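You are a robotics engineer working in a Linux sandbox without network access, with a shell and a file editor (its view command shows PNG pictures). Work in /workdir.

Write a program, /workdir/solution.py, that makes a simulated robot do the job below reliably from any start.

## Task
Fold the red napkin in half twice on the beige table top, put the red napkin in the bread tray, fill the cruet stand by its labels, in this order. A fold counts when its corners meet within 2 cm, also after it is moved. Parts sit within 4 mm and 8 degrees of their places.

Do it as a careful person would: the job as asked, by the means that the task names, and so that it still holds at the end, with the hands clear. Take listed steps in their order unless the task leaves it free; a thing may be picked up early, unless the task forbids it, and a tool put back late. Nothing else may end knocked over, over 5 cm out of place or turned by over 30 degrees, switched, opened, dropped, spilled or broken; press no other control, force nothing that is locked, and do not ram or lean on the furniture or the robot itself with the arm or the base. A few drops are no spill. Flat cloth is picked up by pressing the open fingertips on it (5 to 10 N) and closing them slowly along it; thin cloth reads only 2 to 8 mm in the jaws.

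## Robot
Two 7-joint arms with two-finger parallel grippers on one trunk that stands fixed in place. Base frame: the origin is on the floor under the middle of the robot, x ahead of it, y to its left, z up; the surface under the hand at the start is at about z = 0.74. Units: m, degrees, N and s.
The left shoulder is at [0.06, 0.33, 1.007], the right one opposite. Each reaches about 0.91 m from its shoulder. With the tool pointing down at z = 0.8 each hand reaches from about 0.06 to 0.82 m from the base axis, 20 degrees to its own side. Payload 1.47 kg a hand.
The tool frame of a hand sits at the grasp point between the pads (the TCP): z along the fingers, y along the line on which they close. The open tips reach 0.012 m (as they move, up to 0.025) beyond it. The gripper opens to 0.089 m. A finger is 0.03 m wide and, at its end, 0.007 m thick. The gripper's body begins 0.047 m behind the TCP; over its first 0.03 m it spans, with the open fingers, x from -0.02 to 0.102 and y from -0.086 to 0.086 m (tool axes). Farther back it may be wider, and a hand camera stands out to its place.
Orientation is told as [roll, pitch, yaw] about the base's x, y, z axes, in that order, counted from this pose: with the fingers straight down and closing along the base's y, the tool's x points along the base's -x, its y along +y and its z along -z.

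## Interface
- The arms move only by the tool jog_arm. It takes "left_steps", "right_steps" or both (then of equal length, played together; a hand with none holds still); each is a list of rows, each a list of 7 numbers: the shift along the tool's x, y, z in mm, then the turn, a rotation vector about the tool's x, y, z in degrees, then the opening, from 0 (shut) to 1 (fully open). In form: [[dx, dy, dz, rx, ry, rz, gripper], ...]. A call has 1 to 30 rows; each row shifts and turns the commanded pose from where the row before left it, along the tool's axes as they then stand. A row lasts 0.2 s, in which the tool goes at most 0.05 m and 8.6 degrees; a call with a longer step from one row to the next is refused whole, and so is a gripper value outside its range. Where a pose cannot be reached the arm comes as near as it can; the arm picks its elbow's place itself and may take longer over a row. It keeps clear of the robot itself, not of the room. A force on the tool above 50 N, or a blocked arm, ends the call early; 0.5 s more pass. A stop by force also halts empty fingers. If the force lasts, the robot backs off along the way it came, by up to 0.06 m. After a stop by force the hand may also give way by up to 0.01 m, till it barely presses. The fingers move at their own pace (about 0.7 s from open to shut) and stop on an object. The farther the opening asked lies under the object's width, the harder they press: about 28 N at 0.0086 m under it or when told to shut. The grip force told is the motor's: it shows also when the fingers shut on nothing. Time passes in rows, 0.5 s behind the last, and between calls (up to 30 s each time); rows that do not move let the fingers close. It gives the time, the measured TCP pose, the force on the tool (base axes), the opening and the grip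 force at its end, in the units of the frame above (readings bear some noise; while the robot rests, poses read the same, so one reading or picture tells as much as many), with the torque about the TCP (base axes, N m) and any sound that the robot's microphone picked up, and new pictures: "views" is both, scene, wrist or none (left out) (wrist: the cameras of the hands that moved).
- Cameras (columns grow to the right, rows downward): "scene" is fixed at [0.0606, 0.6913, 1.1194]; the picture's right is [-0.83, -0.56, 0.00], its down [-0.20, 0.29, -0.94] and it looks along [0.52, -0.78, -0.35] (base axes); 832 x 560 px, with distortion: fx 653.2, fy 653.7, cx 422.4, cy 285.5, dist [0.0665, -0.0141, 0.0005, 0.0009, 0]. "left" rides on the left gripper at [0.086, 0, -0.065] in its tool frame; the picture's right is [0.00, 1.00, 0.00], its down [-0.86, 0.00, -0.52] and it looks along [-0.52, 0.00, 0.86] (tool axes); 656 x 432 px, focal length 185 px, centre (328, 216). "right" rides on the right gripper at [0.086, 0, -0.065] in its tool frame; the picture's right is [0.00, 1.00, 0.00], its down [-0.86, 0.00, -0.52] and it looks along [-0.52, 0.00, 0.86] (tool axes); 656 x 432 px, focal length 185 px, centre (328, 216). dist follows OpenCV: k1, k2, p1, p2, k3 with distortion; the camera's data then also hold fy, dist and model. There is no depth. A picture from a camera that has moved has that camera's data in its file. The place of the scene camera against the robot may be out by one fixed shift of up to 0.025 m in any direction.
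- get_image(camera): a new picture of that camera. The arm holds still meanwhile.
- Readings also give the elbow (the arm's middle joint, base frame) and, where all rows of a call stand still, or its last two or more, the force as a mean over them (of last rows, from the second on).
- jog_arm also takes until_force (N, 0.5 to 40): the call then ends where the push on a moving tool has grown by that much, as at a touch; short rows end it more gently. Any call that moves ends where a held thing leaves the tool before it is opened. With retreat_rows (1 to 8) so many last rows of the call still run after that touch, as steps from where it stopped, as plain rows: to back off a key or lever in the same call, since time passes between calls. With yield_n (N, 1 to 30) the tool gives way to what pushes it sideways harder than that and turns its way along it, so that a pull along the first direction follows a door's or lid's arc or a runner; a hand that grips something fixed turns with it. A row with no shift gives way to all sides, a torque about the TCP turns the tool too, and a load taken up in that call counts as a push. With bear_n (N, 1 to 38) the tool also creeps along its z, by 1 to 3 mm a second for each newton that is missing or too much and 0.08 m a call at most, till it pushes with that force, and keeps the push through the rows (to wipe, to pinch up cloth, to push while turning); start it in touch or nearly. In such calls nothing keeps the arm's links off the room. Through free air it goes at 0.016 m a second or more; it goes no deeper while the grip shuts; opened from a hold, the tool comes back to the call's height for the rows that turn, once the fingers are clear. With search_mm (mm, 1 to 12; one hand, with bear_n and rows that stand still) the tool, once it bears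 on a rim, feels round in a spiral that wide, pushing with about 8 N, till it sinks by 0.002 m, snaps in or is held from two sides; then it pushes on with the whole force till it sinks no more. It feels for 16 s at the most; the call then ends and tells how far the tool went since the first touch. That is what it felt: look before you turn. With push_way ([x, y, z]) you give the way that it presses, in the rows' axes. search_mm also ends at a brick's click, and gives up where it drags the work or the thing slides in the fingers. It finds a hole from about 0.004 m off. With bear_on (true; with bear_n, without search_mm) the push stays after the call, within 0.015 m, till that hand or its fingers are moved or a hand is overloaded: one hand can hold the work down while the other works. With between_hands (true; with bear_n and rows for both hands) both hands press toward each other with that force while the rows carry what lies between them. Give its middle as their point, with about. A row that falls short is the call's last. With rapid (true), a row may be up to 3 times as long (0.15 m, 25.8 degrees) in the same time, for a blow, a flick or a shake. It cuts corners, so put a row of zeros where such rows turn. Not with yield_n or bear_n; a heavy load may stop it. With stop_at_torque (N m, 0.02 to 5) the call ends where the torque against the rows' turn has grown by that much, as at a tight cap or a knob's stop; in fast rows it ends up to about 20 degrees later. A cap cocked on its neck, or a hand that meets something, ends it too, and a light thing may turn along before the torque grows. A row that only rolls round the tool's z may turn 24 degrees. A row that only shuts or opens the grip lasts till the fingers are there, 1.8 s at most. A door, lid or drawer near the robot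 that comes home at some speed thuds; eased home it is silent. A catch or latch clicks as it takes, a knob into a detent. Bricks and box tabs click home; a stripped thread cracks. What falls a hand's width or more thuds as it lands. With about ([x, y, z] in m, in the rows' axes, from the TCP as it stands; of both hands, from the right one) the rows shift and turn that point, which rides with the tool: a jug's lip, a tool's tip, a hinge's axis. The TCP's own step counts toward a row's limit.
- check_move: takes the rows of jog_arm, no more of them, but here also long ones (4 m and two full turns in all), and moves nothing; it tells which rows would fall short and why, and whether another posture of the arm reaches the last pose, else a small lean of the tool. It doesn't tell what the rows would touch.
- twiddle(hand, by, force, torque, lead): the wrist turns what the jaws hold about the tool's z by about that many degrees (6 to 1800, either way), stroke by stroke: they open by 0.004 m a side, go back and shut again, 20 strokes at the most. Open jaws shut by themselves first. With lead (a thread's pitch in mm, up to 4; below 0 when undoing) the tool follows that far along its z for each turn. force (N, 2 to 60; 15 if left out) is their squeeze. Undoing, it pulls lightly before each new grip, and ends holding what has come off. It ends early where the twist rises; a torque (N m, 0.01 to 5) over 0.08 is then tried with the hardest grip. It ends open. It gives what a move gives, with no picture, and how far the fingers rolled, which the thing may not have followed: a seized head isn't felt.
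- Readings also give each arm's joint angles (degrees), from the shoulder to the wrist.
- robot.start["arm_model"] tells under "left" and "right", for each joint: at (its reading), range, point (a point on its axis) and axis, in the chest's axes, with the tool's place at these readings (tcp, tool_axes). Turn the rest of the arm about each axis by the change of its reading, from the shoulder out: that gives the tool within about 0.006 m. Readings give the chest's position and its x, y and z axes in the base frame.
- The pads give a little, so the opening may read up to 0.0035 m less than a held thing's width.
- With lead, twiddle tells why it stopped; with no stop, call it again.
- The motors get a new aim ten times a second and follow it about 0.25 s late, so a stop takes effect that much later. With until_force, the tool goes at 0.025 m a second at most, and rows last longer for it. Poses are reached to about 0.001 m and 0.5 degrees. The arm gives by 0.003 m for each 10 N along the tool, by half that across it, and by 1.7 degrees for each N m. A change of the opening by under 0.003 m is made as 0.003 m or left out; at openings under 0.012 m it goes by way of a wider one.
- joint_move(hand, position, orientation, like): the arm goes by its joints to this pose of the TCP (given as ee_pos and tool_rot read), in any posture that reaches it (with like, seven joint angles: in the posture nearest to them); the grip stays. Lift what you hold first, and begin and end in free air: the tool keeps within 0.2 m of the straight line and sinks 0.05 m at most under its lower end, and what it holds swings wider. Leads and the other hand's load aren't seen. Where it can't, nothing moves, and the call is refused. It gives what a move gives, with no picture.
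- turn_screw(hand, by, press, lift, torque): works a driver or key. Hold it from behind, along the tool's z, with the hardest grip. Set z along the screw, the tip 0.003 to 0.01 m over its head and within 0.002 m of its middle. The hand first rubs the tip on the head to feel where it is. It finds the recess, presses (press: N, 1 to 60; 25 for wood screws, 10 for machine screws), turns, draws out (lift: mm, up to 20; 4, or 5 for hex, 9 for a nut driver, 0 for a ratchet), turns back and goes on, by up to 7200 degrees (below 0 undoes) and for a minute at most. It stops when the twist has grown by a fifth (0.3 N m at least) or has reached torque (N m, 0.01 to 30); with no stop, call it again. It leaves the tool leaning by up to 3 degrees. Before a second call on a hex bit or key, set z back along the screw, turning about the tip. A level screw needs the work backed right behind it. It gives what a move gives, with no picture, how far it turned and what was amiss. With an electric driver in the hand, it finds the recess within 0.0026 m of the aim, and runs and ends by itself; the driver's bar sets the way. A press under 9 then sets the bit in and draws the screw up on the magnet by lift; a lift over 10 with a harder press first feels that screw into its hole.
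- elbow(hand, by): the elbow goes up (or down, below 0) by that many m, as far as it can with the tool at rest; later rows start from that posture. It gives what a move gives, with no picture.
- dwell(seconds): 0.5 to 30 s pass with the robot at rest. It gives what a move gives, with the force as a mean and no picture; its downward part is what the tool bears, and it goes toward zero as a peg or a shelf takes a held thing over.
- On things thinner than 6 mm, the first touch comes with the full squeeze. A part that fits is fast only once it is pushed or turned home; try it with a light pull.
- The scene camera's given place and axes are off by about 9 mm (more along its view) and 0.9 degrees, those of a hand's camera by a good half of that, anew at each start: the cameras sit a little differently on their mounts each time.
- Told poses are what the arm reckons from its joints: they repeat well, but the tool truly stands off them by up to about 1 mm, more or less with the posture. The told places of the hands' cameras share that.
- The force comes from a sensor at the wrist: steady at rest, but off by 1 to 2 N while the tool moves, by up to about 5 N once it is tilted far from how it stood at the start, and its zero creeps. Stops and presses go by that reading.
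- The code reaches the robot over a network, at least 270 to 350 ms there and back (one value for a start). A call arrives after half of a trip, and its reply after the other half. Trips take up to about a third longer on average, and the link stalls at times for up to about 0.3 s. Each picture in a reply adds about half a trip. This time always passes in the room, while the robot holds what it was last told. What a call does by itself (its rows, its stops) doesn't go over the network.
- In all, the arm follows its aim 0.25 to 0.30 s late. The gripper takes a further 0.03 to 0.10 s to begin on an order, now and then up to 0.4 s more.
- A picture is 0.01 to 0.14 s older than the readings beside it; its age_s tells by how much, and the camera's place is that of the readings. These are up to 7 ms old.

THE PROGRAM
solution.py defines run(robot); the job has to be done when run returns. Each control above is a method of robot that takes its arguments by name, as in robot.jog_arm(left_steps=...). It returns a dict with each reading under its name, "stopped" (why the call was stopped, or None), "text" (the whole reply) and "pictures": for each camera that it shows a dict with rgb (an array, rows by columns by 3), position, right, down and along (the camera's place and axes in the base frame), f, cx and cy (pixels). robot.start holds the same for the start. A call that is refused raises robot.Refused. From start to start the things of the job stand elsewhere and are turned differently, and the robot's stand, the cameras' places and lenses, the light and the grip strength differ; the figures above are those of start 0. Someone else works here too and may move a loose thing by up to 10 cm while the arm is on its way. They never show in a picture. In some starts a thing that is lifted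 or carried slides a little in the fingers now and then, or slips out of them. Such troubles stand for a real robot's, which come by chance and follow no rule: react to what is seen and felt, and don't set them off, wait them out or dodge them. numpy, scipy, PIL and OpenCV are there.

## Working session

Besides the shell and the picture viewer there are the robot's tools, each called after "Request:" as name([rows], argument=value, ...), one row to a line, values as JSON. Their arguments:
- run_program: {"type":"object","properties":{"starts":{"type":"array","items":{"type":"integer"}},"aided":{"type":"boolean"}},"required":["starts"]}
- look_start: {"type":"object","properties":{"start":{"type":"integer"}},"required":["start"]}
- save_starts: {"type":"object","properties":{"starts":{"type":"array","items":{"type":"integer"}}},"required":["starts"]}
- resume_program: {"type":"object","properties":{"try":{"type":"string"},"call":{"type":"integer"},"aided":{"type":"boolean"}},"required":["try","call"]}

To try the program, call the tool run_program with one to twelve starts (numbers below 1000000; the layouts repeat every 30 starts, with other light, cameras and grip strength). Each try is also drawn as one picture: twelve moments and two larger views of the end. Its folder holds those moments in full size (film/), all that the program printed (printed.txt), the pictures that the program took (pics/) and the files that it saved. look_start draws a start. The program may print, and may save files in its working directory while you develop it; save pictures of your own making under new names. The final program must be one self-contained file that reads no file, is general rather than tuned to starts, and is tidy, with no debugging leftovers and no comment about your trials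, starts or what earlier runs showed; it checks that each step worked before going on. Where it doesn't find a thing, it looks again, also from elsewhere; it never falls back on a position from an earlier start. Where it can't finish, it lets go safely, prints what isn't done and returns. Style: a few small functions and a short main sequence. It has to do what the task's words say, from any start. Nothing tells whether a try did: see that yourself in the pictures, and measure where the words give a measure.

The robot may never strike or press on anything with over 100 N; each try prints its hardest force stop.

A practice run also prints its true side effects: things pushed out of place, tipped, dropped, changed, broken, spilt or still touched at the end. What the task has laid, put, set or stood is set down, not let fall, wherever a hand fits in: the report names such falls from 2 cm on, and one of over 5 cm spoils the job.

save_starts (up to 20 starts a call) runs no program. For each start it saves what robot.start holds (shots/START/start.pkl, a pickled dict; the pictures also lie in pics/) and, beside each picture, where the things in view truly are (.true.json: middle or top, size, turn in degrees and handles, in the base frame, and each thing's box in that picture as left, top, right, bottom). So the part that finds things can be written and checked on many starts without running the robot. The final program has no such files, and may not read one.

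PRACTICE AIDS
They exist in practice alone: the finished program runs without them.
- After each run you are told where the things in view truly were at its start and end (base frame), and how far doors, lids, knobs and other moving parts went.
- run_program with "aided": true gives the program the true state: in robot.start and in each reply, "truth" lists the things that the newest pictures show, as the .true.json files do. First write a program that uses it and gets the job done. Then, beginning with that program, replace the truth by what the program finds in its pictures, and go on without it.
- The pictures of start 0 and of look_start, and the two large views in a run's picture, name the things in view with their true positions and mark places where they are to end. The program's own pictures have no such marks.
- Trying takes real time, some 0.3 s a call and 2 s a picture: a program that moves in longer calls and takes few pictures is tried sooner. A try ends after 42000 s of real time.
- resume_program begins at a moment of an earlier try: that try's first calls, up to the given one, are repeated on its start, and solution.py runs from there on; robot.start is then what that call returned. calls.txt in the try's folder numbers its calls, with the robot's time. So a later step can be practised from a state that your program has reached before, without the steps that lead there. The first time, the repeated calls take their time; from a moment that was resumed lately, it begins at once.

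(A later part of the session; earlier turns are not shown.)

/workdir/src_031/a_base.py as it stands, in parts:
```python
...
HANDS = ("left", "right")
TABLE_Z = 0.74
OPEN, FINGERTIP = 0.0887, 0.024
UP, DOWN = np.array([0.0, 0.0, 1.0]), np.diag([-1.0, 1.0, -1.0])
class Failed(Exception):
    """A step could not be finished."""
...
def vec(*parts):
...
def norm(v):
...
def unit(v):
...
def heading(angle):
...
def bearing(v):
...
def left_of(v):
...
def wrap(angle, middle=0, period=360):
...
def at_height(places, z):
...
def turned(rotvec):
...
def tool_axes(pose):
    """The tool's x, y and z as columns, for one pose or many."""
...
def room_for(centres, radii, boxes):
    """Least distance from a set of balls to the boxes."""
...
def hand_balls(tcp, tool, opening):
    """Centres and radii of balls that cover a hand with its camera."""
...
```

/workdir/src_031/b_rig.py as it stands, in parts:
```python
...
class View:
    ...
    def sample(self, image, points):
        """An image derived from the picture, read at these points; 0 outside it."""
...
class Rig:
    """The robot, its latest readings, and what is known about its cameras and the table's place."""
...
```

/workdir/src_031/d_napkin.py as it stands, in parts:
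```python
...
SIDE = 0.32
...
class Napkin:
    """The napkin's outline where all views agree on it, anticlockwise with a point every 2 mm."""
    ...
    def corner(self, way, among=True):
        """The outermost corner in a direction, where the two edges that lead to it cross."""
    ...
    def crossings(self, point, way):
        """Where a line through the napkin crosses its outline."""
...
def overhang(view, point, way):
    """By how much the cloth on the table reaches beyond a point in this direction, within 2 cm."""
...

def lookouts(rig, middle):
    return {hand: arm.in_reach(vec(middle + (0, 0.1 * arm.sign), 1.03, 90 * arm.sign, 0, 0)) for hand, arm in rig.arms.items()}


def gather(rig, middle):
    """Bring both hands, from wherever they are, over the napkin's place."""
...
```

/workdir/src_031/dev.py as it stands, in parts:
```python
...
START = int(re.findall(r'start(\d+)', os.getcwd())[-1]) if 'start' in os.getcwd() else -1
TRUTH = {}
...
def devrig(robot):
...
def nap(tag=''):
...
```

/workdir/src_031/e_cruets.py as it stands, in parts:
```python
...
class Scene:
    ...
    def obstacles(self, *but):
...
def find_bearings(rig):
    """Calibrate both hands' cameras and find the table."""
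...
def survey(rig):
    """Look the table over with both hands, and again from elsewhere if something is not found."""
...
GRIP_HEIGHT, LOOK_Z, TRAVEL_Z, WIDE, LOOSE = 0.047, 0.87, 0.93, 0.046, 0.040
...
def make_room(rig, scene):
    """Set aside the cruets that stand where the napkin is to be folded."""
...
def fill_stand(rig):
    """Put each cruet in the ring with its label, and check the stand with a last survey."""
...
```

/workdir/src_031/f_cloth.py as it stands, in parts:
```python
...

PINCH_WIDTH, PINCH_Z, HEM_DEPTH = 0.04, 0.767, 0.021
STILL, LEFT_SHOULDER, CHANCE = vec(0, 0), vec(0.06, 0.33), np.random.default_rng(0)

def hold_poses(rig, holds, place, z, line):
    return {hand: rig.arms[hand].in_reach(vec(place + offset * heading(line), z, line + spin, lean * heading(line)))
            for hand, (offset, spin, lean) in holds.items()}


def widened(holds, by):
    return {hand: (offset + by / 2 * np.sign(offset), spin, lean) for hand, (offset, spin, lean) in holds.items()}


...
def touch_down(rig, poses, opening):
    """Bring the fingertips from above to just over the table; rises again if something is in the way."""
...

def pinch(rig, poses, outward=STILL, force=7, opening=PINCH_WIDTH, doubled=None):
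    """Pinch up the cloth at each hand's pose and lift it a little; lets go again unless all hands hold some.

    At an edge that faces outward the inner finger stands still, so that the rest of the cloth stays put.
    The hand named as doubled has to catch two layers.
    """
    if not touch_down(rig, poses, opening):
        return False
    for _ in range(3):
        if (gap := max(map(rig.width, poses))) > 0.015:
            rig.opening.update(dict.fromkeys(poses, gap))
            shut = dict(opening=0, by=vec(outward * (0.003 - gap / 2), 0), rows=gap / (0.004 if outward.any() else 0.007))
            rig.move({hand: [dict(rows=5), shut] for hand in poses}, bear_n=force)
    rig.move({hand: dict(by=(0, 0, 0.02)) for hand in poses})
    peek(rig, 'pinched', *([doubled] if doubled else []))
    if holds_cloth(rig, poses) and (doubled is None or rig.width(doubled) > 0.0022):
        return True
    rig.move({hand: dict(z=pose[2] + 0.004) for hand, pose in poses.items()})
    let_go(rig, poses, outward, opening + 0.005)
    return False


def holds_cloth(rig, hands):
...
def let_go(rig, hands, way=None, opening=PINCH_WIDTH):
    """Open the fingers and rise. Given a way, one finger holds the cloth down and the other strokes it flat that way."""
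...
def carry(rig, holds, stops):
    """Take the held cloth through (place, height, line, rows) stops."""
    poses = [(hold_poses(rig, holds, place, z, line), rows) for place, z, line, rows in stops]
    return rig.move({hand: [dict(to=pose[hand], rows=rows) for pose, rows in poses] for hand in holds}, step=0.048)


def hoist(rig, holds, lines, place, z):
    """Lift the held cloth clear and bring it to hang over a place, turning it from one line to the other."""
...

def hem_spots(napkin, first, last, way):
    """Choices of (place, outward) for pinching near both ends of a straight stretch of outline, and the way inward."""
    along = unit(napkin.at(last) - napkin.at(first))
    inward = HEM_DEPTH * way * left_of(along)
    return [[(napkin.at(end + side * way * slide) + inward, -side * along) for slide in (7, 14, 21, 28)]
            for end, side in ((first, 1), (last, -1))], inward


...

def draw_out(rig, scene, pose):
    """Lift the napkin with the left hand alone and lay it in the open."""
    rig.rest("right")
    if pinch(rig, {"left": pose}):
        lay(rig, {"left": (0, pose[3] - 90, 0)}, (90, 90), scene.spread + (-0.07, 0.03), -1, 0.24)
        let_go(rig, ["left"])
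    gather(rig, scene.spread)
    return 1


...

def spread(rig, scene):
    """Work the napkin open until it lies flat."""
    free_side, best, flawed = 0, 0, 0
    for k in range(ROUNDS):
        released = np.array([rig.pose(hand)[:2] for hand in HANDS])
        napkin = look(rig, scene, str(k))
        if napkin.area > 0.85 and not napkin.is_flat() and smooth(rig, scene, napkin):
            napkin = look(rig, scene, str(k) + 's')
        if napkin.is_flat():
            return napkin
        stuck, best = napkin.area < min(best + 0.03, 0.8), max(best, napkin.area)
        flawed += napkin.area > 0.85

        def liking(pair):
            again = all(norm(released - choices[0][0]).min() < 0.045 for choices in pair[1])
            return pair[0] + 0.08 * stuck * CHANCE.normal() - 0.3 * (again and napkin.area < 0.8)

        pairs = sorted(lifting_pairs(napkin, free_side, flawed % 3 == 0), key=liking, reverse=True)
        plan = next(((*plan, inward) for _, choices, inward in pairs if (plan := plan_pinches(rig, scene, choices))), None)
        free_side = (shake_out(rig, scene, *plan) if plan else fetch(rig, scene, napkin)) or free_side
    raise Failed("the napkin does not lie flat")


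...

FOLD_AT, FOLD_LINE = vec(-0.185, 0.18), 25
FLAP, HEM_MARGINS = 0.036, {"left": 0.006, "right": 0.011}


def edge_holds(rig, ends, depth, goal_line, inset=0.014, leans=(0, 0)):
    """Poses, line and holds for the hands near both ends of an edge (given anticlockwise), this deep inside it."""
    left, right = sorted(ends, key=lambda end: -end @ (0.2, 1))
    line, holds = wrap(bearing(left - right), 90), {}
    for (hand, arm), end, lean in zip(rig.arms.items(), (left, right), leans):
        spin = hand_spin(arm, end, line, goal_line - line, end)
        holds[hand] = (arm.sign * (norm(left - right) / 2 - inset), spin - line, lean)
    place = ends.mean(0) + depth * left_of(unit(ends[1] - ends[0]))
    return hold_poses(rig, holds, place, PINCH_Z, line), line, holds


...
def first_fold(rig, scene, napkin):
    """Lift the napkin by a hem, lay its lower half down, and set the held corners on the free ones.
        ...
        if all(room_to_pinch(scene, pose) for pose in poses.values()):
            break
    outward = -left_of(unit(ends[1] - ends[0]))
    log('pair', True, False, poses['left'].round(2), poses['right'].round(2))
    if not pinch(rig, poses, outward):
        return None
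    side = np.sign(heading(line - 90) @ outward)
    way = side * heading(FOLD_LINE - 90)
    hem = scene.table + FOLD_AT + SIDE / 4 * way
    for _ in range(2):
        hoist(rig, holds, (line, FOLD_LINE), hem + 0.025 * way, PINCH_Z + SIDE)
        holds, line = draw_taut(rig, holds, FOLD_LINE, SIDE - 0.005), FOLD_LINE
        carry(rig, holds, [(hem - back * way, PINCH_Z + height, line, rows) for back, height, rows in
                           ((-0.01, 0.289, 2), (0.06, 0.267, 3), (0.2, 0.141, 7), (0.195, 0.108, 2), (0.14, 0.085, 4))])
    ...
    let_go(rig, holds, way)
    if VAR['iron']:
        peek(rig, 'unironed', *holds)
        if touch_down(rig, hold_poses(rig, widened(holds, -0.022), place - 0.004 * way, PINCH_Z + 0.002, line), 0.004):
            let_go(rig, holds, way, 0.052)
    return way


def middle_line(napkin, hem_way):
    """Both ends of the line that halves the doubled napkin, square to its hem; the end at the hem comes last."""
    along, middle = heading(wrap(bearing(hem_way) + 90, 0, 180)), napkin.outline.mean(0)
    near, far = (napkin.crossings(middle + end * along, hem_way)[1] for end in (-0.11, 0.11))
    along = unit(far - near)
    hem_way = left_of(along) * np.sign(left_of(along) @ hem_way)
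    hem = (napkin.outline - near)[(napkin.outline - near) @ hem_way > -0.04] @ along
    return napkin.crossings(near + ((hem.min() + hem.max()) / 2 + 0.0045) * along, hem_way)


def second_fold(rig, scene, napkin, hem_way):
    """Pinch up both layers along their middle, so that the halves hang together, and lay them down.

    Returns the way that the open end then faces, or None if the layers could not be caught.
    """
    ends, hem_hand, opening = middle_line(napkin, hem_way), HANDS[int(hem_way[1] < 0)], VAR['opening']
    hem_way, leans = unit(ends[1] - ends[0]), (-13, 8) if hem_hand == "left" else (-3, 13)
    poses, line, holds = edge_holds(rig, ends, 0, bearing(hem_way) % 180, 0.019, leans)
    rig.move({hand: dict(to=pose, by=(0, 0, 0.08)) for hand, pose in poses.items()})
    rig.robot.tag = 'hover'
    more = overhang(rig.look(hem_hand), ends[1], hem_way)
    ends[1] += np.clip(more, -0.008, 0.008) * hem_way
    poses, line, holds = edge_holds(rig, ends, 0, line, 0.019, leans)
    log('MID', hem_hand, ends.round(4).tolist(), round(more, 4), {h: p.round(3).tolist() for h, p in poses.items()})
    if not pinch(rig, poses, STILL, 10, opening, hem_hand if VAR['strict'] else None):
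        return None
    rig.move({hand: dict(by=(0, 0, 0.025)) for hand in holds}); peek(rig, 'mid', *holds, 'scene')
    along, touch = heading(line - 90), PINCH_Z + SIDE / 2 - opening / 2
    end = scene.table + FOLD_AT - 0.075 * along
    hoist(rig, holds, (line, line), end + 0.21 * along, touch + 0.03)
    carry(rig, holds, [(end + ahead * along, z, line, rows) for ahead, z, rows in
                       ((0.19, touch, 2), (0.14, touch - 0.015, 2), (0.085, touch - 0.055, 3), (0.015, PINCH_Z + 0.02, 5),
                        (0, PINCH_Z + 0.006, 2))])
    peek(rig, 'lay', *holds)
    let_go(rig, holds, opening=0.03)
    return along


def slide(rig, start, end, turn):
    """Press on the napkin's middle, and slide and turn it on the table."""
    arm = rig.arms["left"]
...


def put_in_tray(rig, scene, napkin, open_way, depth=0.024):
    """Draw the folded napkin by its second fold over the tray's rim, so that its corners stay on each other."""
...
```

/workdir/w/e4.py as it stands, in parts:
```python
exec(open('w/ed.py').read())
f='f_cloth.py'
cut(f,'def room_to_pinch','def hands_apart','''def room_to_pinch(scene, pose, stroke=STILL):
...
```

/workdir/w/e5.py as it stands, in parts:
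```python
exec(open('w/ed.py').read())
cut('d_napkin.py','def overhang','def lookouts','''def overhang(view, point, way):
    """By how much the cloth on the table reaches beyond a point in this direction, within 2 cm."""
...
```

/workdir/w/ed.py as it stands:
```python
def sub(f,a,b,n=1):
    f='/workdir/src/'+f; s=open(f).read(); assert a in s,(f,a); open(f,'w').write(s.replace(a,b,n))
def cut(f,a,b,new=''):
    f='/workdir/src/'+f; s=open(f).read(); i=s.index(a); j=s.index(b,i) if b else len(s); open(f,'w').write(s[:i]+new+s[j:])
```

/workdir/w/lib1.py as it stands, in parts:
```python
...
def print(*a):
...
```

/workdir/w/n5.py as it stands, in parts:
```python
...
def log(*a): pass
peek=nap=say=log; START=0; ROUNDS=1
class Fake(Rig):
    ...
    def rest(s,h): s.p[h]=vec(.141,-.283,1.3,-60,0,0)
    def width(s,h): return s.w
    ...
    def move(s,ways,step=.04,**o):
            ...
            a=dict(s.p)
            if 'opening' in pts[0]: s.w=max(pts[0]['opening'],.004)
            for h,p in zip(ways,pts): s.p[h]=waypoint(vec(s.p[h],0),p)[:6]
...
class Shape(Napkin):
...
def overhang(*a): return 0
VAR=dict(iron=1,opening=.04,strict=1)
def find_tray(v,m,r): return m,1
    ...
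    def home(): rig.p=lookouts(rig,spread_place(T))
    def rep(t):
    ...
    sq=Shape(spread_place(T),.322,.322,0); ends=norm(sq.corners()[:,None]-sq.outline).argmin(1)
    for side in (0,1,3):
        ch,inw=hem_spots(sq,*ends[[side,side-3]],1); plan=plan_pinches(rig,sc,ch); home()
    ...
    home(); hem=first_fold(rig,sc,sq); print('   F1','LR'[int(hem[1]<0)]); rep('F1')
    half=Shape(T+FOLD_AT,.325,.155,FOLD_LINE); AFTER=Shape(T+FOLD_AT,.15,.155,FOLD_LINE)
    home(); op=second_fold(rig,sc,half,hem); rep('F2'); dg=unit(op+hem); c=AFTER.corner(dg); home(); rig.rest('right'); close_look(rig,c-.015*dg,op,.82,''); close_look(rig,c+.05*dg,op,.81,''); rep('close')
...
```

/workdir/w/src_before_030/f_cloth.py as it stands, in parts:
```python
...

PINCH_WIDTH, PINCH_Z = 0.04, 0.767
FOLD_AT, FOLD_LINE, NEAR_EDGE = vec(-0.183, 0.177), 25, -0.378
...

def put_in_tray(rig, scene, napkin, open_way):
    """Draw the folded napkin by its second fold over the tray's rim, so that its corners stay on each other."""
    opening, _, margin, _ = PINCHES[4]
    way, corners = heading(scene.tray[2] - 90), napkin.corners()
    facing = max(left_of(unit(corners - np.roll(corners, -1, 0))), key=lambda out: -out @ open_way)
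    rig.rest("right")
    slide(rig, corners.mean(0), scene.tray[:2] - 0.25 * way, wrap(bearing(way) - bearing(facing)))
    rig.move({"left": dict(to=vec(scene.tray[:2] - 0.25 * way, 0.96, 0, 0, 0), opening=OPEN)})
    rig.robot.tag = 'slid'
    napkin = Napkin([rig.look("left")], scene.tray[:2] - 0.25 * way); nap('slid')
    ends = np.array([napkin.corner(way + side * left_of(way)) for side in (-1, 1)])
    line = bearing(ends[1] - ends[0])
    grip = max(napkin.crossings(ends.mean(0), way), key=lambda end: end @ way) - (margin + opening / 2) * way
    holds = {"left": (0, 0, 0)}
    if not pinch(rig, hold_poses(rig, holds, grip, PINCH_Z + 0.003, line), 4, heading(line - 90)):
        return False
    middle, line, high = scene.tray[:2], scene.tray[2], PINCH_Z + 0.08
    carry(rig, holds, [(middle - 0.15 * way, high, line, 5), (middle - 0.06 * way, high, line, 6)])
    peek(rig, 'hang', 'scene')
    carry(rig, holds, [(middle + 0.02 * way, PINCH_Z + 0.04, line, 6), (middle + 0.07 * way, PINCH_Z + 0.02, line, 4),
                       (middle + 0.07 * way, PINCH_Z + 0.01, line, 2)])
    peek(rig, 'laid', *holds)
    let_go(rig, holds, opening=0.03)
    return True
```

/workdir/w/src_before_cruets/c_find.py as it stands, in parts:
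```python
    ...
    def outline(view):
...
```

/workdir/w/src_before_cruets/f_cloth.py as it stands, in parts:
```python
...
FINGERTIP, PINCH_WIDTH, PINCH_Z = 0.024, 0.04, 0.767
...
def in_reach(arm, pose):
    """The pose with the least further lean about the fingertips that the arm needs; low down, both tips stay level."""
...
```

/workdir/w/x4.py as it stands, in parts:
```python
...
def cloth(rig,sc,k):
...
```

```bash
cd /workdir; sed -i "s#'src/#'#g; s/+= 0.2$/+= 0.21/" w/e6.py; python3 w/e6.py; cat > w/e7.py <<'E'
exec(open('w/ed.py').read())
sub('d_napkin.py','''def lookouts(rig, middle):''','''def top_edge(view, corner, along, inward, z=TABLE_Z + 0.003):
    """How far inside a corner the top layer's edge runs, going by the innermost sharp line in the cloth."""
    insets, run = np.arange(-0.006, 0.058, 0.0004), np.arange(0, 0.03, 0.0006)
    offsets = insets[:, None] + np.linspace(-0.2, 0.2, 11)[:, None, None] * run
    points = corner + (0.016 + run[:, None]) * along + offsets[..., None] * inward
    shade = view.sample(np.log(view.rgb[..., 0] + 20), at_height(points, z)).mean(-1)
    sharp = np.abs(gaussian_filter1d(shade, 1.6) - gaussian_filter1d(shade, 3.2)).max(0)
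    return max(insets[(sharp == maximum_filter1d(sharp, 11)) & (sharp > 0.01) & (insets < 0.053)], default=0)


def hem_gaps(view, middle, hem_way):
    """By how much the upper hem of the doubled napkin falls short of the lower one, at its near and its far end."""
    napkin, along = Napkin([view], middle), heading(wrap(bearing(hem_way) + 90, 0, 180))
    return vec([top_edge(view, napkin.corner(hem_way + 0.5 * end), -end, -hem_way) for end in (-along, along)])


def corner_gap(view, napkin, ways, z):
    """How far apart the corners lie that show where the folded napkin's two open sides, facing these ways, meet."""
    tips = napkin.outline[(napkin.outline @ (ways + 0.35 * ways[::-1]).T).argmax(0)]
    outer = (tips @ ways.T).max(0) @ ways
    top = outer - sum(top_edge(view, outer, -along, -out, z) * out for out, along in (ways, ways[::-1]))
    corners = np.vstack([tips, top])
    log('  corners', ((corners - outer) @ ways.T * 1000).round().tolist(), 'size', np.ptp(napkin.outline @ ways.T, axis=0), round(napkin.area, 3))
    return norm(corners[:, None] - corners).max()


def lookouts(rig, middle):''')
F='f_cloth.py'
cut(F,'def hold_poses(','def widened','''def hold_poses(rig, holds, place, z, line, roll=0):
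    """Poses for the holds; roll points the fingers to the right of their line, about their tips."""
    aside, rolled = heading(line - 90), FINGERTIP * (heading(roll) - (1, 0))
    return {hand: rig.arms[hand].in_reach(vec(place + offset * heading(line) - rolled[1] * aside, z + rolled[0],
                                              line + spin, lean * heading(line) + roll * aside))
            for hand, (offset, spin, lean) in holds.items()}


''')
cut(F,'def pinch(','    if not touch_down','''def pinch(rig, poses, outward=STILL, force=7, layers=None):
    """Pinch up the cloth at each hand's pose and lift it a little; lets go again unless all hands hold some.

    At an edge that faces outward the inner finger stands still, so that the rest of the cloth stays put.
    Where several layers have to be caught, layers gives the hand and the least and most that its jaws then read.
    """
''')
sub(F,'if not touch_down(rig, poses, opening):\n        return False\n    for','if not touch_down(rig, poses, PINCH_WIDTH):\n        return False\n    for')
sub(F,"""    peek(rig, 'pinched', *([doubled] if doubled else []))
    if holds_cloth(rig, poses) and (doubled is None or rig.width(doubled) > 0.0022):""","""    peek(rig, 'pinched', *(layers[:1] if layers else []))
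    if holds_cloth(rig, poses) and (layers is None or layers[1] < rig.width(layers[0]) < layers[2]):""")
sub(F,'let_go(rig, poses, outward, opening + 0.005)','let_go(rig, poses, outward, PINCH_WIDTH + 0.005)')
sub(F,'''(place, height, line, rows) stops."""
    poses = [(hold_poses(rig, holds, place, z, line), rows) for place, z, line, rows in stops]''','''(place, height, line, rows) stops, each with a roll if need be."""
    poses = [(hold_poses(rig, holds, place, z, line, *roll), rows) for place, z, line, rows, *roll in stops]''')
sub(F,'def hem_spots(napkin, first, last, way):','def hem_spots(napkin, first, last, way, depth=0.021):')
sub(F,'inward = HEM_DEPTH * way','inward = depth * way')
sub(F,'PINCH_WIDTH, PINCH_Z, HEM_DEPTH = 0.04, 0.767, 0.021','PINCH_WIDTH, PINCH_Z = 0.04, 0.767')
sub(F,'''def draw_out(rig, scene, pose):
    """Lift the napkin with the left hand alone and lay it in the open."""''','''def draw_out(rig, scene, pose, length=0.24):
    """Lift the napkin with the left hand alone, to hang by about this length, and lay it in the open."""''')
sub(F,'scene.spread + (-0.07, 0.03), -1, 0.24)','scene.spread + (-0.07, 0.03), -1, length)')
sub(F,'''def spread(rig, scene):
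    """Work the napkin open until it lies flat."""''','''def spread(rig, scene, facing):
    """Work the napkin open until it lies flat. If it is folded, facing is the way that its top layer's free edge faces."""''')
sub(F,'''key=liking, reverse=True)
''','''key=liking, reverse=True)
        if facing is not None:
            ends = [(napkin.outline @ (facing + side * left_of(facing))).argmax() for side in (-1, 1)]
            pairs, facing = [(0, *hem_spots(napkin, *ends, 1, 0.04))] + pairs, None
''')
sub(F,'''FOLD_AT, FOLD_LINE = vec(-0.185, 0.18), 25
''','''FOLD_LINE, HEM_AT, SECOND_FOLD_AT = 25, {"left": (-0.192, 0.27), "right": (-0.139, 0.12)}, (-0.245, 0.155)
''')
sub(F,'hem = scene.table + FOLD_AT + SIDE / 4 * way','hem = scene.table + HEM_AT[HANDS[int(side > 0)]]')
sub(F,'''    if VAR['iron']:
        peek(rig, 'unironed', *holds)
        if touch_down(rig, hold_poses(rig, widened(holds, -0.022), place - 0.004 * way, PINCH_Z + 0.002, line), 0.004):
            let_go(rig, holds, way, 0.052)
''','''    peek(rig, 'unironed', 'left')
    if touch_down(rig, hold_poses(rig, widened(holds, -0.022), place - 0.004 * way, PINCH_Z + 0.002, line), 0.004):
        let_go(rig, holds, way, 0.052)
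''')
cut(F,'def middle_line(','def slide(','''def middle_line(napkin, hem_way):
    """Both ends of the line that halves the doubled napkin, square to its hem; the end at the hem comes last."""
    along, middle = heading(wrap(bearing(hem_way) + 90, 0, 180)), napkin.outline.mean(0)
    near, far = (napkin.crossings(middle + end * along, hem_way)[1] for end in (-0.11, 0.11))
    along = unit(far - near)
    hem_way = left_of(along) * np.sign(left_of(along) @ hem_way)
    hem = (napkin.outline - near)[(napkin.outline - near) @ hem_way > -0.04] @ along
    return napkin.crossings(near + ((hem.min() + hem.max()) / 2 + 0.0045) * along, hem_way)


def pinch_middle(rig, scene, hem_way, slack):
    """Pinch up both layers of the doubled napkin along their middle; returns the holds and their line.

    Returns None if the corners of the first fold do not meet, or if the lower layer is not caught.
    """
    hem_hand = HANDS[int(hem_way[1] < 0)]
    leans, skew = ((-13, 8), 0.002) if hem_hand == "left" else ((-3, 13), -0.0035)
    for _ in range(2):
        napkin = look(rig, scene, 'F1')
        if not 0.43 < napkin.area < 0.58:
            return None
        ends = middle_line(napkin, hem_way)
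        hem_way = unit(ends[1] - ends[0])
        poses, line, holds = edge_holds(rig, ends, 0, bearing(hem_way) % 180, 0.019, leans)
        rig.move({hand: [dict(to=pose, by=(0, 0, 0.08)), dict(by=(0, 0, -0.04))] for hand, pose in poses.items()})
        rig.robot.tag = 'hover'
        view = rig.look(hem_hand)
        gaps = hem_gaps(view, ends.mean(0), hem_way); log('HEMGAPS', gaps); nap('hover')
        if (gaps > slack * vec(0.016, 0.012)).any():
            return None
        ends[1] += np.clip(overhang(view, ends[1], hem_way), -0.008, 0.008) * hem_way
        poses, line, holds = edge_holds(rig, ends + np.outer((-skew, skew), heading(line - 90)), 0, line, 0.019, leans)
        log('MID', hem_hand, ends.round(4).tolist(), {h: p.round(4).tolist() for h, p in poses.items()})
        if pinch(rig, poses, STILL, 10, (hem_hand, 0.0021 / slack, 0.005)):
            return holds, line
    return None


def second_fold(rig, scene, holds, line):
    """Lift the doubled napkin, held along its middle, so that its halves hang together, and lay them down.

    Returns the place of the fold and the way that the open end faces.
    """
    along, end = heading(line - 90), scene.table + SECOND_FOLD_AT
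    rig.move({hand: dict(by=(0, 0, 0.025)) for hand in holds}); peek(rig, 'mid', *holds)
    for name in VAR['landings']:
        stops = LANDINGS[name]
        hoist(rig, holds, (line, line), end + stops[0][0] * along, PINCH_Z + 0.17)
        carry(rig, holds, [(end + ahead * along, PINCH_Z + height, line, rows, roll) for ahead, height, rows, roll in stops])
        peek(rig, 'lay' + name, 'left')
    let_go(rig, holds, opening=0.03)
    return end, along


def inspect(rig, scene, middle, ways, z=TABLE_Z + 0.003):
    """Look closely with the left hand at the folded napkin's open corner; returns the napkin and its corners' gap."""
    for height in (0.82, 0.85, 0.89):
        pose = rig.arms["left"].in_reach(vec(middle + (0.015, 0.1) @ ways, height, bearing(ways[0]), 0, 0))
        if room_for(*hand_balls(pose[:3], tool_axes(pose), OPEN), scene.obstacles()) > 0.008:
            break
    rig.move({"left": [dict(to=pose, z=0.9, opening=OPEN), dict(to=pose)]})
    rig.robot.tag = 'inspect'
    view = rig.look("left")
    rig.move({"left": dict(z=0.9)})
    napkin = Napkin([view], middle, z)
    gap = corner_gap(view, napkin, ways, z); log('GAP', round(gap, 4)); nap('inspect')
    return napkin, gap if 0.22 < napkin.area < 0.34 else SIDE / 2


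# ---------------------------------------------------------------- putting the napkin in the tray

''')
cut(F,'def put_in_tray(',None,'''def put_in_tray(rig, scene, napkin, open_way):
    """Draw the folded napkin by its second fold over the tray's rim, so that its corners stay on each other."""
    way, corners = heading(scene.tray[2] - 90), napkin.corners()
    facing = max(left_of(unit(corners - np.roll(corners, -1, 0))), key=lambda out: -out @ open_way)
    slide(rig, corners.mean(0), scene.tray[:2] - 0.25 * way, wrap(bearing(way) - bearing(facing)))
    holds = {"left": (0, 0, 0)}
    for depth, least in VAR['tray']:
        rig.move({"left": dict(to=vec(scene.tray[:2] - 0.2 * way, 0.98, 0, 0, 0), opening=OPEN)})
        rig.robot.tag = 'slid'
        views = [rig.look("left")]
        napkin = Napkin(views, scene.tray[:2] - 0.25 * way); nap('slid')
        tray, fit = find_tray(views, scene.tray, (0.02, 0.02, 9))
        log('tray', scene.tray, tray, fit, 'DEPTH', depth)
        if fit > 0.4:
            scene.tray = tray
        ends = np.array([napkin.corner(way + side * left_of(way)) for side in (-1, 1)])
        line = bearing(ends[1] - ends[0])
        grip = max(napkin.crossings(ends.mean(0), way), key=lambda end: end @ way) - depth * way
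        if pinch(rig, hold_poses(rig, holds, grip, PINCH_Z + 0.003, line), heading(line - 90), 10, ("left", least, 0.02)):
            break
    else:
        return False
    middle, line, high = scene.tray[:2], scene.tray[2], PINCH_Z + 0.08
    carry(rig, holds, [(middle - 0.15 * way, high, line, 5), (middle - 0.06 * way, high, line, 6)])
    peek(rig, 'over', 'scene')
    carry(rig, holds, [(middle + 0.02 * way, PINCH_Z + 0.04, line, 6), (middle + 0.07 * way, PINCH_Z + 0.02, line, 4),
                       (middle + 0.07 * way, PINCH_Z + 0.01, line, 2)])
    peek(rig, 'laid', *holds)
    let_go(rig, holds, opening=0.03)
    return True
''')
E
python3 w/e7.py; cat > src/g_main.py <<'E'


# ---------------------------------------------------------------- the job

CORNER_GAP, PATIENCE = 0.016, 1500


def slack(rig):
    """By what factor the checks on a fold are eased: a little as time goes on, and wholly once patience runs out."""
    return np.interp(rig.reading["time"], (0.5 * PATIENCE, PATIENCE, PATIENCE + 1), (1, 1.3, 20))


def fold_twice(rig, scene, facing):
    """Fold the napkin, and open it again, until its corners meet; returns it and the ways that its open sides face."""
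    while rig.reading["time"] < 1.5 * PATIENCE:
        facing = hem_way = first_fold(rig, scene, spread(rig, scene, facing))
        if hem_way is not None and (held := pinch_middle(rig, scene, hem_way, slack(rig))):
            fold, facing = second_fold(rig, scene, *held)
            ways = np.array([facing, left_of(facing) * np.sign(left_of(facing) @ hem_way)])
            rig.move({hand: dict(z=0.95) for hand in HANDS})
            rig.rest("right")
            napkin, gap = inspect(rig, scene, fold + SIDE / 4 * facing, ways)
            if gap < CORNER_GAP * slack(rig):
                return napkin, ways
            gather(rig, scene.spread)
    raise Failed("the napkin's corners do not meet")


def fold_into_tray(rig, scene):
    """Fold the napkin and lay it in the tray; it is taken out and folded anew if its corners part on the way."""
    facing = None
    gather(rig, scene.spread)
    while True:
        napkin, ways = fold_twice(rig, scene, facing)
        laid = put_in_tray(rig, scene, napkin, ways[0])
        ways = ways @ turned((scene.tray[2] + 90 - bearing(ways[0])) * UP)[:2, :2].T
        facing = None if laid else ways[0]
        if not laid:
            gather(rig, scene.spread)
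        elif (gap := inspect(rig, scene, scene.tray[:2], ways, TABLE_Z + 0.008)[1]) < CORNER_GAP * slack(rig) + 0.003:
            return gap
        else:
            take_out(rig, scene, ways)


def take_out(rig, scene, ways):
    """Lift the napkin out of the tray by its top layer, so that it falls open."""
    pose = vec(scene.tray[:2] + 0.04 * ways.sum(0), PINCH_Z + 0.012, scene.tray[2], 0, 0)
    draw_out(rig, scene, rig.arms["left"].in_reach(pose), 0.33)


def stand_clear(rig):
    """Set down whatever the hands hold, open them and raise them."""
    for hand in HANDS:
        if rig.opening[hand] == 0:
            rig.move({hand: dict(z=PINCH_Z + 0.005)}, until_force=3)
        if rig.pose(hand)[2] < 1 or rig.opening[hand] == 0:
            rig.move({hand: [dict(opening=max(LOOSE, rig.width(hand)), rows=4), dict(z=1.0)]})


def run(robot):
    rig, left = Rig(robot), ["fold the napkin and put it in the tray", "fill the cruet stand"]
    try:
        find_bearings(rig)
        gap = fold_into_tray(rig, make_room(rig, survey(rig)))
        if gap > 0.02:
            print(f"Not done well: the napkin's corners seem to lie {100 * gap:.1f} cm apart.")
        left.pop(0)
        rig.move({"left": dict(z=1.0)})
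        fill_stand(rig)
    except (Failed, robot.Refused) as reason:
        print(f"Not done: {'; '.join(left)} ({reason}).")
    stand_clear(rig)
E
cat > w/x6.py <<'E'
L0=.14
def _rolled(stops,r): return [(a,h,n+(5 if i==0 else 0),r*min(1,max(0,(h-.03)/.07))) for i,(a,h,n,_) in enumerate(stops)]
_end=[(.015,.02,5,0),(0,.006,2,0)]
LANDINGS=dict(A=[(.21,L0+.03,1,0),(.19,L0,2,0),(.14,L0-.015,2,0),(.085,L0-.055,3,0)]+_end,
 B=[(.15,L0+.03,1,0),(.145,L0-.005,2,0),(.133,L0-.02,2,0),(.105,L0-.042,2,0)]+_end,
 C=[(.14,L0+.03,1,0),(.137,L0-.025,4,0),(.11,L0-.042,2,0)]+_end)
LANDINGS['D']=_rolled(LANDINGS['A'],55); LANDINGS['E']=_rolled(LANDINGS['B'],55)
def spread_mm():
    c=np.array(TRUTH['red napkin']['own_corners']); return 1000*norm(c[:,None]-c).max()
def cycle(rig,sc,facing):
    hem=first_fold(rig,sc,spread(rig,sc,facing))
    if hem is None: return None
    held=pinch_middle(rig,sc,hem,1.9)
    if not held: return hem
    fold,op=second_fold(rig,sc,*held); ways=np.array([op,left_of(op)*np.sign(left_of(op)@hem)])
    rig.move({h:dict(z=.95) for h in HANDS}); rig.rest('right'); n,gap=inspect(rig,sc,fold+SIDE/4*op,ways)
    if spread_mm()>50: gather(rig,sc.spread); return op
    laid=put_in_tray(rig,sc,n,op); ways=ways@turned((sc.tray[2]+90-bearing(ways[0]))*UP)[:2,:2].T
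    if not laid: gather(rig,sc.spread); return ways[0]
    inspect(rig,sc,sc.tray[:2],ways,TABLE_Z+.008)
    if time.time()-_t0>WALL-300: raise Failed('wall cap')
    take_out(rig,sc,ways)
ORDER=[692,690,691,693,695,698,701,703,705,706,712,713]
def run(robot):
    global WALL
    rig=devrig(robot); spy=rig.robot; k=ORDER.index(START); WALL=5400
    try:
        spy.tag='cal'; find_bearings(rig)
        sc=make_room(rig,survey(rig)); log('ROOM t',rig.reading['time']); gather(rig,sc.spread); facing=None
        for j in range(9):
            VAR.update(landings=['ADCEB','CAEBD','BDACE'][(k+j)%3],tray=[[(.012,.003),(.024,0)],[(.02,.003),(.006,0)]][(k+j)//3%2]); log('VAR',VAR['landings'],VAR['tray'])
            facing=cycle(rig,sc,facing)
    except Exception: log(traceback.format_exc())
E
python3 - <<'E'
s=open('/workdir/w/n5.py').read()
i=s.index("    half=Shape("); 
s=s[:i]+'''    mid=T+HEM_AT[HANDS[int(hem[1]<0)]]-.08*hem; half=Shape(mid,.325,.16,FOLD_LINE); AFTER=Shape(T+SECOND_FOLD_AT+.075*heading(25),.15,.155,FOLD_LINE)
    look=lambda *a: half; hem_gaps=lambda *a: vec(0,0); corner_gap=lambda *a: 0
    home(); held=pinch_middle(rig,sc,hem,1); rep('mid')
    for nm in LANDINGS:
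        VAR['landings']=nm; fold,op=second_fold(rig,sc,*held); rep('F2'+nm)
    ways=np.array([op,left_of(op)*np.sign(left_of(op)@hem)]); rig.move({h:dict(z=.95) for h in HANDS}); rig.rest('right'); inspect(rig,sc,fold+.08*op,ways); rep('inspect')
    n=AFTER; AFTER=Shape(sc.tray[:2]-.25*heading(sc.tray[2]-90),.155,.15,sc.tray[2]); VAR['tray']=[(.006,.003)]; put_in_tray(rig,sc,n,op); rig.bad=[b for b in rig.bad if b[1]=='unlevel' or b[0]=='gap' or int(b[-1].split()[1][1:])<0 or int(b[-1].split()[0][1:])>4]; rep('tray')
    ways=ways@turned((sc.tray[2]+90-bearing(ways[0]))*UP)[:2,:2].T; inspect(rig,sc,sc.tray[:2],ways); rep('trayA'); take_out(rig,sc,ways); rig.bad=[b for b in rig.bad if b[1]=='unlevel' or b[0]=='gap' or int(b[-1].split()[1][1:])<0 or int(b[-1].split()[0][1:])>4]; rep('out')
'''
s=s.replace("    for side in (0,1,3):","    for side in ():").replace("VAR=dict(iron=1,opening=.04,strict=1)","VAR={}").replace("s.w=max(pts[0]['opening'],.004)","s.w=max(pts[0]['opening'],.004)")
open('/workdir/w/n5.py','w').write(s)
E
time python3 w/n5.py '[0,1,2,5,11,13,15,17,22,23]' x6 2>&1 | cut -c1-230
```

```text
0 [ 0.66 -0.05] [-0.23 -0.2 ]
   F1 L
   F2D 4 gap 0.014 [0.52, 0.21, 0.89, 113.57, 15.31, 19.89] [0.56, 0.1, 0.89, -66.43, 30.48, 15.04] ... gap 0.015 [0.45, 0.18, 0.85, 113.57, 9.06, 18.24] [0.49, 0.07, 0.84, -66.43, 25.37, 14.46]
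   F2E 5 gap 0.019 [0.5, 0.2, 0.89, 113.57, 18.9, 19.89] [0.54, 0.09, 0.89, -66.43, 30.6, 14.9] ... gap -0.0 [0.46, 0.19, 0.86, 113.57, 11.43, 23.54] [0.51, 0.08, 0.85, -66.43, 29.44, 13.96]
1 [0.66 0.  ] [-0.22 -0.19]
   F1 L
   F2E 1 gap 0.018 [0.46, 0.24, 0.86, 113.57, 16.96, 17.16] [0.51, 0.13, 0.85, -66.43, 30.31, 13.05] ...
2 [0.61 0.05] [-0.21 -0.14]
   F1 R
   F2E 2 gap 0.016 [0.43, 0.29, 0.87, 112.49, 17.36, 20.83] [0.47, 0.18, 0.86, -67.51, 31.23, 15.69] ... gap 0.008 [0.42, 0.29, 0.86, 112.49, 12.7, 21.43] [0.46, 0.18, 0.85, -67.51, 30.67, 15.25]
5 [ 0.71 -0.05] [-0.19 -0.15]
   F1 L
   F2E 2 gap 0.014 [0.53, 0.19, 0.87, 113.57, 14.89, 20.78] [0.57, 0.08, 0.86, -66.43, 29.36, 15.21] ... gap 0.005 [0.51, 0.19, 0.86, 113.57, 10.99, 22.1] [0.56, 0.08, 0.85, -66.43, 28.71, 14.81]
11 [ 0.61 -0.05] [-0.17 -0.2 ]
   F1 L
   F2D 4 gap 0.012 [0.47, 0.21, 0.89, 113.57, 15.6, 21.0] [0.51, 0.1, 0.88, -66.43, 33.8, 16.58] ... gap -0.004 [0.4, 0.18, 0.85, 113.57, 3.2, 22.51] [0.44, 0.07, 0.84, -66.43, 25.99, 13.82]
   F2E 5 gap 0.02 [0.45, 0.2, 0.93, 113.57, 19.14, 20.73] [0.49, 0.09, 0.92, -66.43, 36.39, 18.93] ... gap -0.002 [0.44, 0.2, 0.88, 113.57, 12.77, 23.86] [0.48, 0.09, 0.87, -66.43, 31.49, 13.93]
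13 [0.56 0.  ] [-0.14 -0.21]
   F1 R
   F2D 5 gap 0.019 [0.44, 0.27, 0.9, 112.49, 22.24, 22.35] [0.48, 0.16, 0.89, -67.51, 31.28, 16.56] ... gap -0.009 [0.35, 0.23, 0.85, 112.49, 4.81, 25.11] [0.39, 0.12, 0.84, -67.51, 21.74, 10.96]
   F2E 8 gap 0.013 [0.4, 0.25, 0.93, 112.49, 22.52, 24.02] [0.45, 0.14, 0.92, -67.51, 31.76, 16.15] ... l [-0.23, 0.23, 0.82, 112.49, 25.83, 7.45] q [175.0, 19.0, 169.0] e12 c118 121
15 [0.66 0.05] [-0.23 -0.2 ]
   F1 L
17 [0.71 0.05] [-0.22 -0.18]
   F1 L
22 [0.71 0.1 ] [-0.24 -0.13]
   F1 L
   mid 2 r unlevel [0.58, 0.24, 0.77, -66.43, 6.88, 18.44] ... r unlevel [0.58, 0.24, 0.77, -66.43, 6.88, 18.44]
23 [0.61 0.  ] [-0.22 -0.18]
   F1 R
   F2D 4 gap 0.019 [0.47, 0.26, 0.89, 112.49, 18.39, 23.54] [0.51, 0.15, 0.89, -67.51, 33.11, 19.64] ... gap 0.02 [0.4, 0.23, 0.85, 112.49, 12.1, 21.53] [0.44, 0.12, 0.84, -67.51, 25.16, 17.18]
   F2E 6 gap 0.017 [0.45, 0.25, 0.91, 112.49, 18.47, 24.13] [0.49, 0.14, 0.91, -67.51, 33.21, 19.54] ... gap -0.011 [0.42, 0.23, 0.86, 112.49, 6.73, 28.09] [0.46, 0.13, 0.85, -67.51, 29.82, 15.97]
real	1m27.758s
user	1m27.078s
sys	0m0.268s
```

```bash
cd /workdir; cat > w/e8.py <<'E'
exec(open('w/ed.py').read())
F='f_cloth.py'
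sub(F,'''FOLD_LINE, HEM_AT, SECOND_FOLD_AT = 25, {"left": (-0.192, 0.27), "right": (-0.139, 0.12)}, (-0.245, 0.155)
''','''FOLD_LINE, SECOND_FOLD_AT = 25, (-0.245, 0.155)
''')
sub(F,'hem = scene.table + HEM_AT[HANDS[int(side > 0)]]','hem = hem_place(scene.table, way)')
sub(F,'def edge_holds(','''def hem_place(table, way):
    """Where the middle of the hems is to lie, facing this way, for the doubled napkin to be on the table and in reach."""
    return table + ((-0.194, min(0.27, 0.343 - table[1])) if way[1] > 0 else (-0.139, 0.12))


def edge_holds(''')
E
python3 w/e8.py; python3 - <<'E'
s=open('/workdir/w/x6.py').read()
s=s.replace("LANDINGS['D']=_rolled(LANDINGS['A'],55); LANDINGS['E']=_rolled(LANDINGS['B'],55)","LANDINGS.update({k:[(.16-a,h,n,-r) for a,h,n,r in _rolled(LANDINGS[b],55)] for k,b in ('DA','EB')})")
s=s.replace("['ADCEB','CAEBD','BDACE']","['ADCEB','EBDAC','DCEAB']")
open('/workdir/w/x6.py','w').write(s)
s=open('/workdir/w/n5.py').read()
s=s.replace("T+HEM_AT[HANDS[int(hem[1]<0)]]","hem_place(T,hem)").replace("for nm in LANDINGS:","for nm in 'DEABC':")
open('/workdir/w/n5.py','w').write(s)
E
time python3 w/n5.py '[0,2,5,11,13,17,22,23]' x6 2>&1 | cut -c1-230
```

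```text
0 [ 0.66 -0.05] [-0.23 -0.2 ]
   F1 L
2 [0.61 0.05] [-0.21 -0.14]
   F1 R
5 [ 0.71 -0.05] [-0.19 -0.15]
   F1 L
11 [ 0.61 -0.05] [-0.17 -0.2 ]
   F1 L
13 [0.56 0.  ] [-0.14 -0.21]
   F1 R
17 [0.71 0.05] [-0.22 -0.18]
   F1 L
   F2E 3 r [-0.15, 0.12, 0.86, -66.43, -37.4, 1.98] q [38.0, 103.0, 103.0] e98 c90 135 ... r [-0.11, 0.14, 0.82, -66.43, -22.26, 1.83] q [33.0, 91.0, 104.0] e85 c105 109
22 [0.71 0.1 ] [-0.24 -0.13]
   F1 L
   F2D 5 r [-0.19, 0.1, 0.89, -66.43, -39.56, 2.91] q [39.0, 104.0, 106.0] e92 c59 117 ... r [-0.11, 0.14, 0.81, -66.43, -15.39, 6.64] q [31.0, 82.0, 106.0] e84 c74 107
   F2E 9 r [-0.19, 0.11, 0.93, -66.43, -28.4, -3.66] q [34.0, 106.0, 111.0] e90 c78 170 ... r [-0.11, 0.14, 0.82, -66.43, -20.08, 4.6] q [32.0, 87.0, 106.0] e97 c72 110
23 [0.61 0.  ] [-0.22 -0.18]
   F1 R
real	1m6.731s
user	1m6.225s
sys	0m0.259s
```

```bash
cd /workdir && ls && wc -l src/*.py w/x6.py && cat mk.sh && cat w/x6.py
```

```text
mk.sh
pics
runs
shots
solution.py
src
src_030
src_031
start0
w
  185 src/a_base.py
  212 src/b_rig.py
  174 src/c_find.py
  159 src/d_napkin.py
   64 src/dev.py
  276 src/e_cruets.py
  465 src/f_cloth.py
   73 src/g_main.py
   33 w/x6.py
 1641 total
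#!/bin/sh
cd /workdir; cat src/[a-h]_*.py src/dev.py w/$1.py > solution.py; python3 -c "import solution" && wc -l solution.py
L0=.14
def _rolled(stops,r): return [(a,h,n+(5 if i==0 else 0),r*min(1,max(0,(h-.03)/.07))) for i,(a,h,n,_) in enumerate(stops)]
_end=[(.015,.02,5,0),(0,.006,2,0)]
LANDINGS=dict(A=[(.21,L0+.03,1,0),(.19,L0,2,0),(.14,L0-.015,2,0),(.085,L0-.055,3,0)]+_end,
 B=[(.15,L0+.03,1,0),(.145,L0-.005,2,0),(.133,L0-.02,2,0),(.105,L0-.042,2,0)]+_end,
 C=[(.14,L0+.03,1,0),(.137,L0-.025,4,0),(.11,L0-.042,2,0)]+_end)
LANDINGS.update({k:[(.16-a,h,n,-r) for a,h,n,r in _rolled(LANDINGS[b],55)] for k,b in ('DA','EB')})
def spread_mm():
    c=np.array(TRUTH['red napkin']['own_corners']); return 1000*norm(c[:,None]-c).max()
def cycle(rig,sc,facing):
    hem=first_fold(rig,sc,spread(rig,sc,facing))
    if hem is None: return None
    held=pinch_middle(rig,sc,hem,1.9)
    if not held: return hem
    fold,op=second_fold(rig,sc,*held); ways=np.array([op,left_of(op)*np.sign(left_of(op)@hem)])
    rig.move({h:dict(z=.95) for h in HANDS}); rig.rest('right'); n,gap=inspect(rig,sc,fold+SIDE/4*op,ways)
    if spread_mm()>50: gather(rig,sc.spread); return op
    laid=put_in_tray(rig,sc,n,op); ways=ways@turned((sc.tray[2]+90-bearing(ways[0]))*UP)[:2,:2].T
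    if not laid: gather(rig,sc.spread); return ways[0]
    inspect(rig,sc,sc.tray[:2],ways,TABLE_Z+.008)
    if time.time()-_t0>WALL-300: raise Failed('wall cap')
    take_out(rig,sc,ways)
ORDER=[692,690,691,693,695,698,701,703,705,706,712,713]
def run(robot):
    global WALL
    rig=devrig(robot); spy=rig.robot; k=ORDER.index(START); WALL=5400
    try:
        spy.tag='cal'; find_bearings(rig)
        sc=make_room(rig,survey(rig)); log('ROOM t',rig.reading['time']); gather(rig,sc.spread); facing=None
        for j in range(9):
            VAR.update(landings=['ADCEB','EBDAC','DCEAB'][(k+j)%3],tray=[[(.012,.003),(.024,0)],[(.02,.003),(.006,0)]][(k+j)//3%2]); log('VAR',VAR['landings'],VAR['tray'])
            facing=cycle(rig,sc,facing)
    except Exception: log(traceback.format_exc())
```

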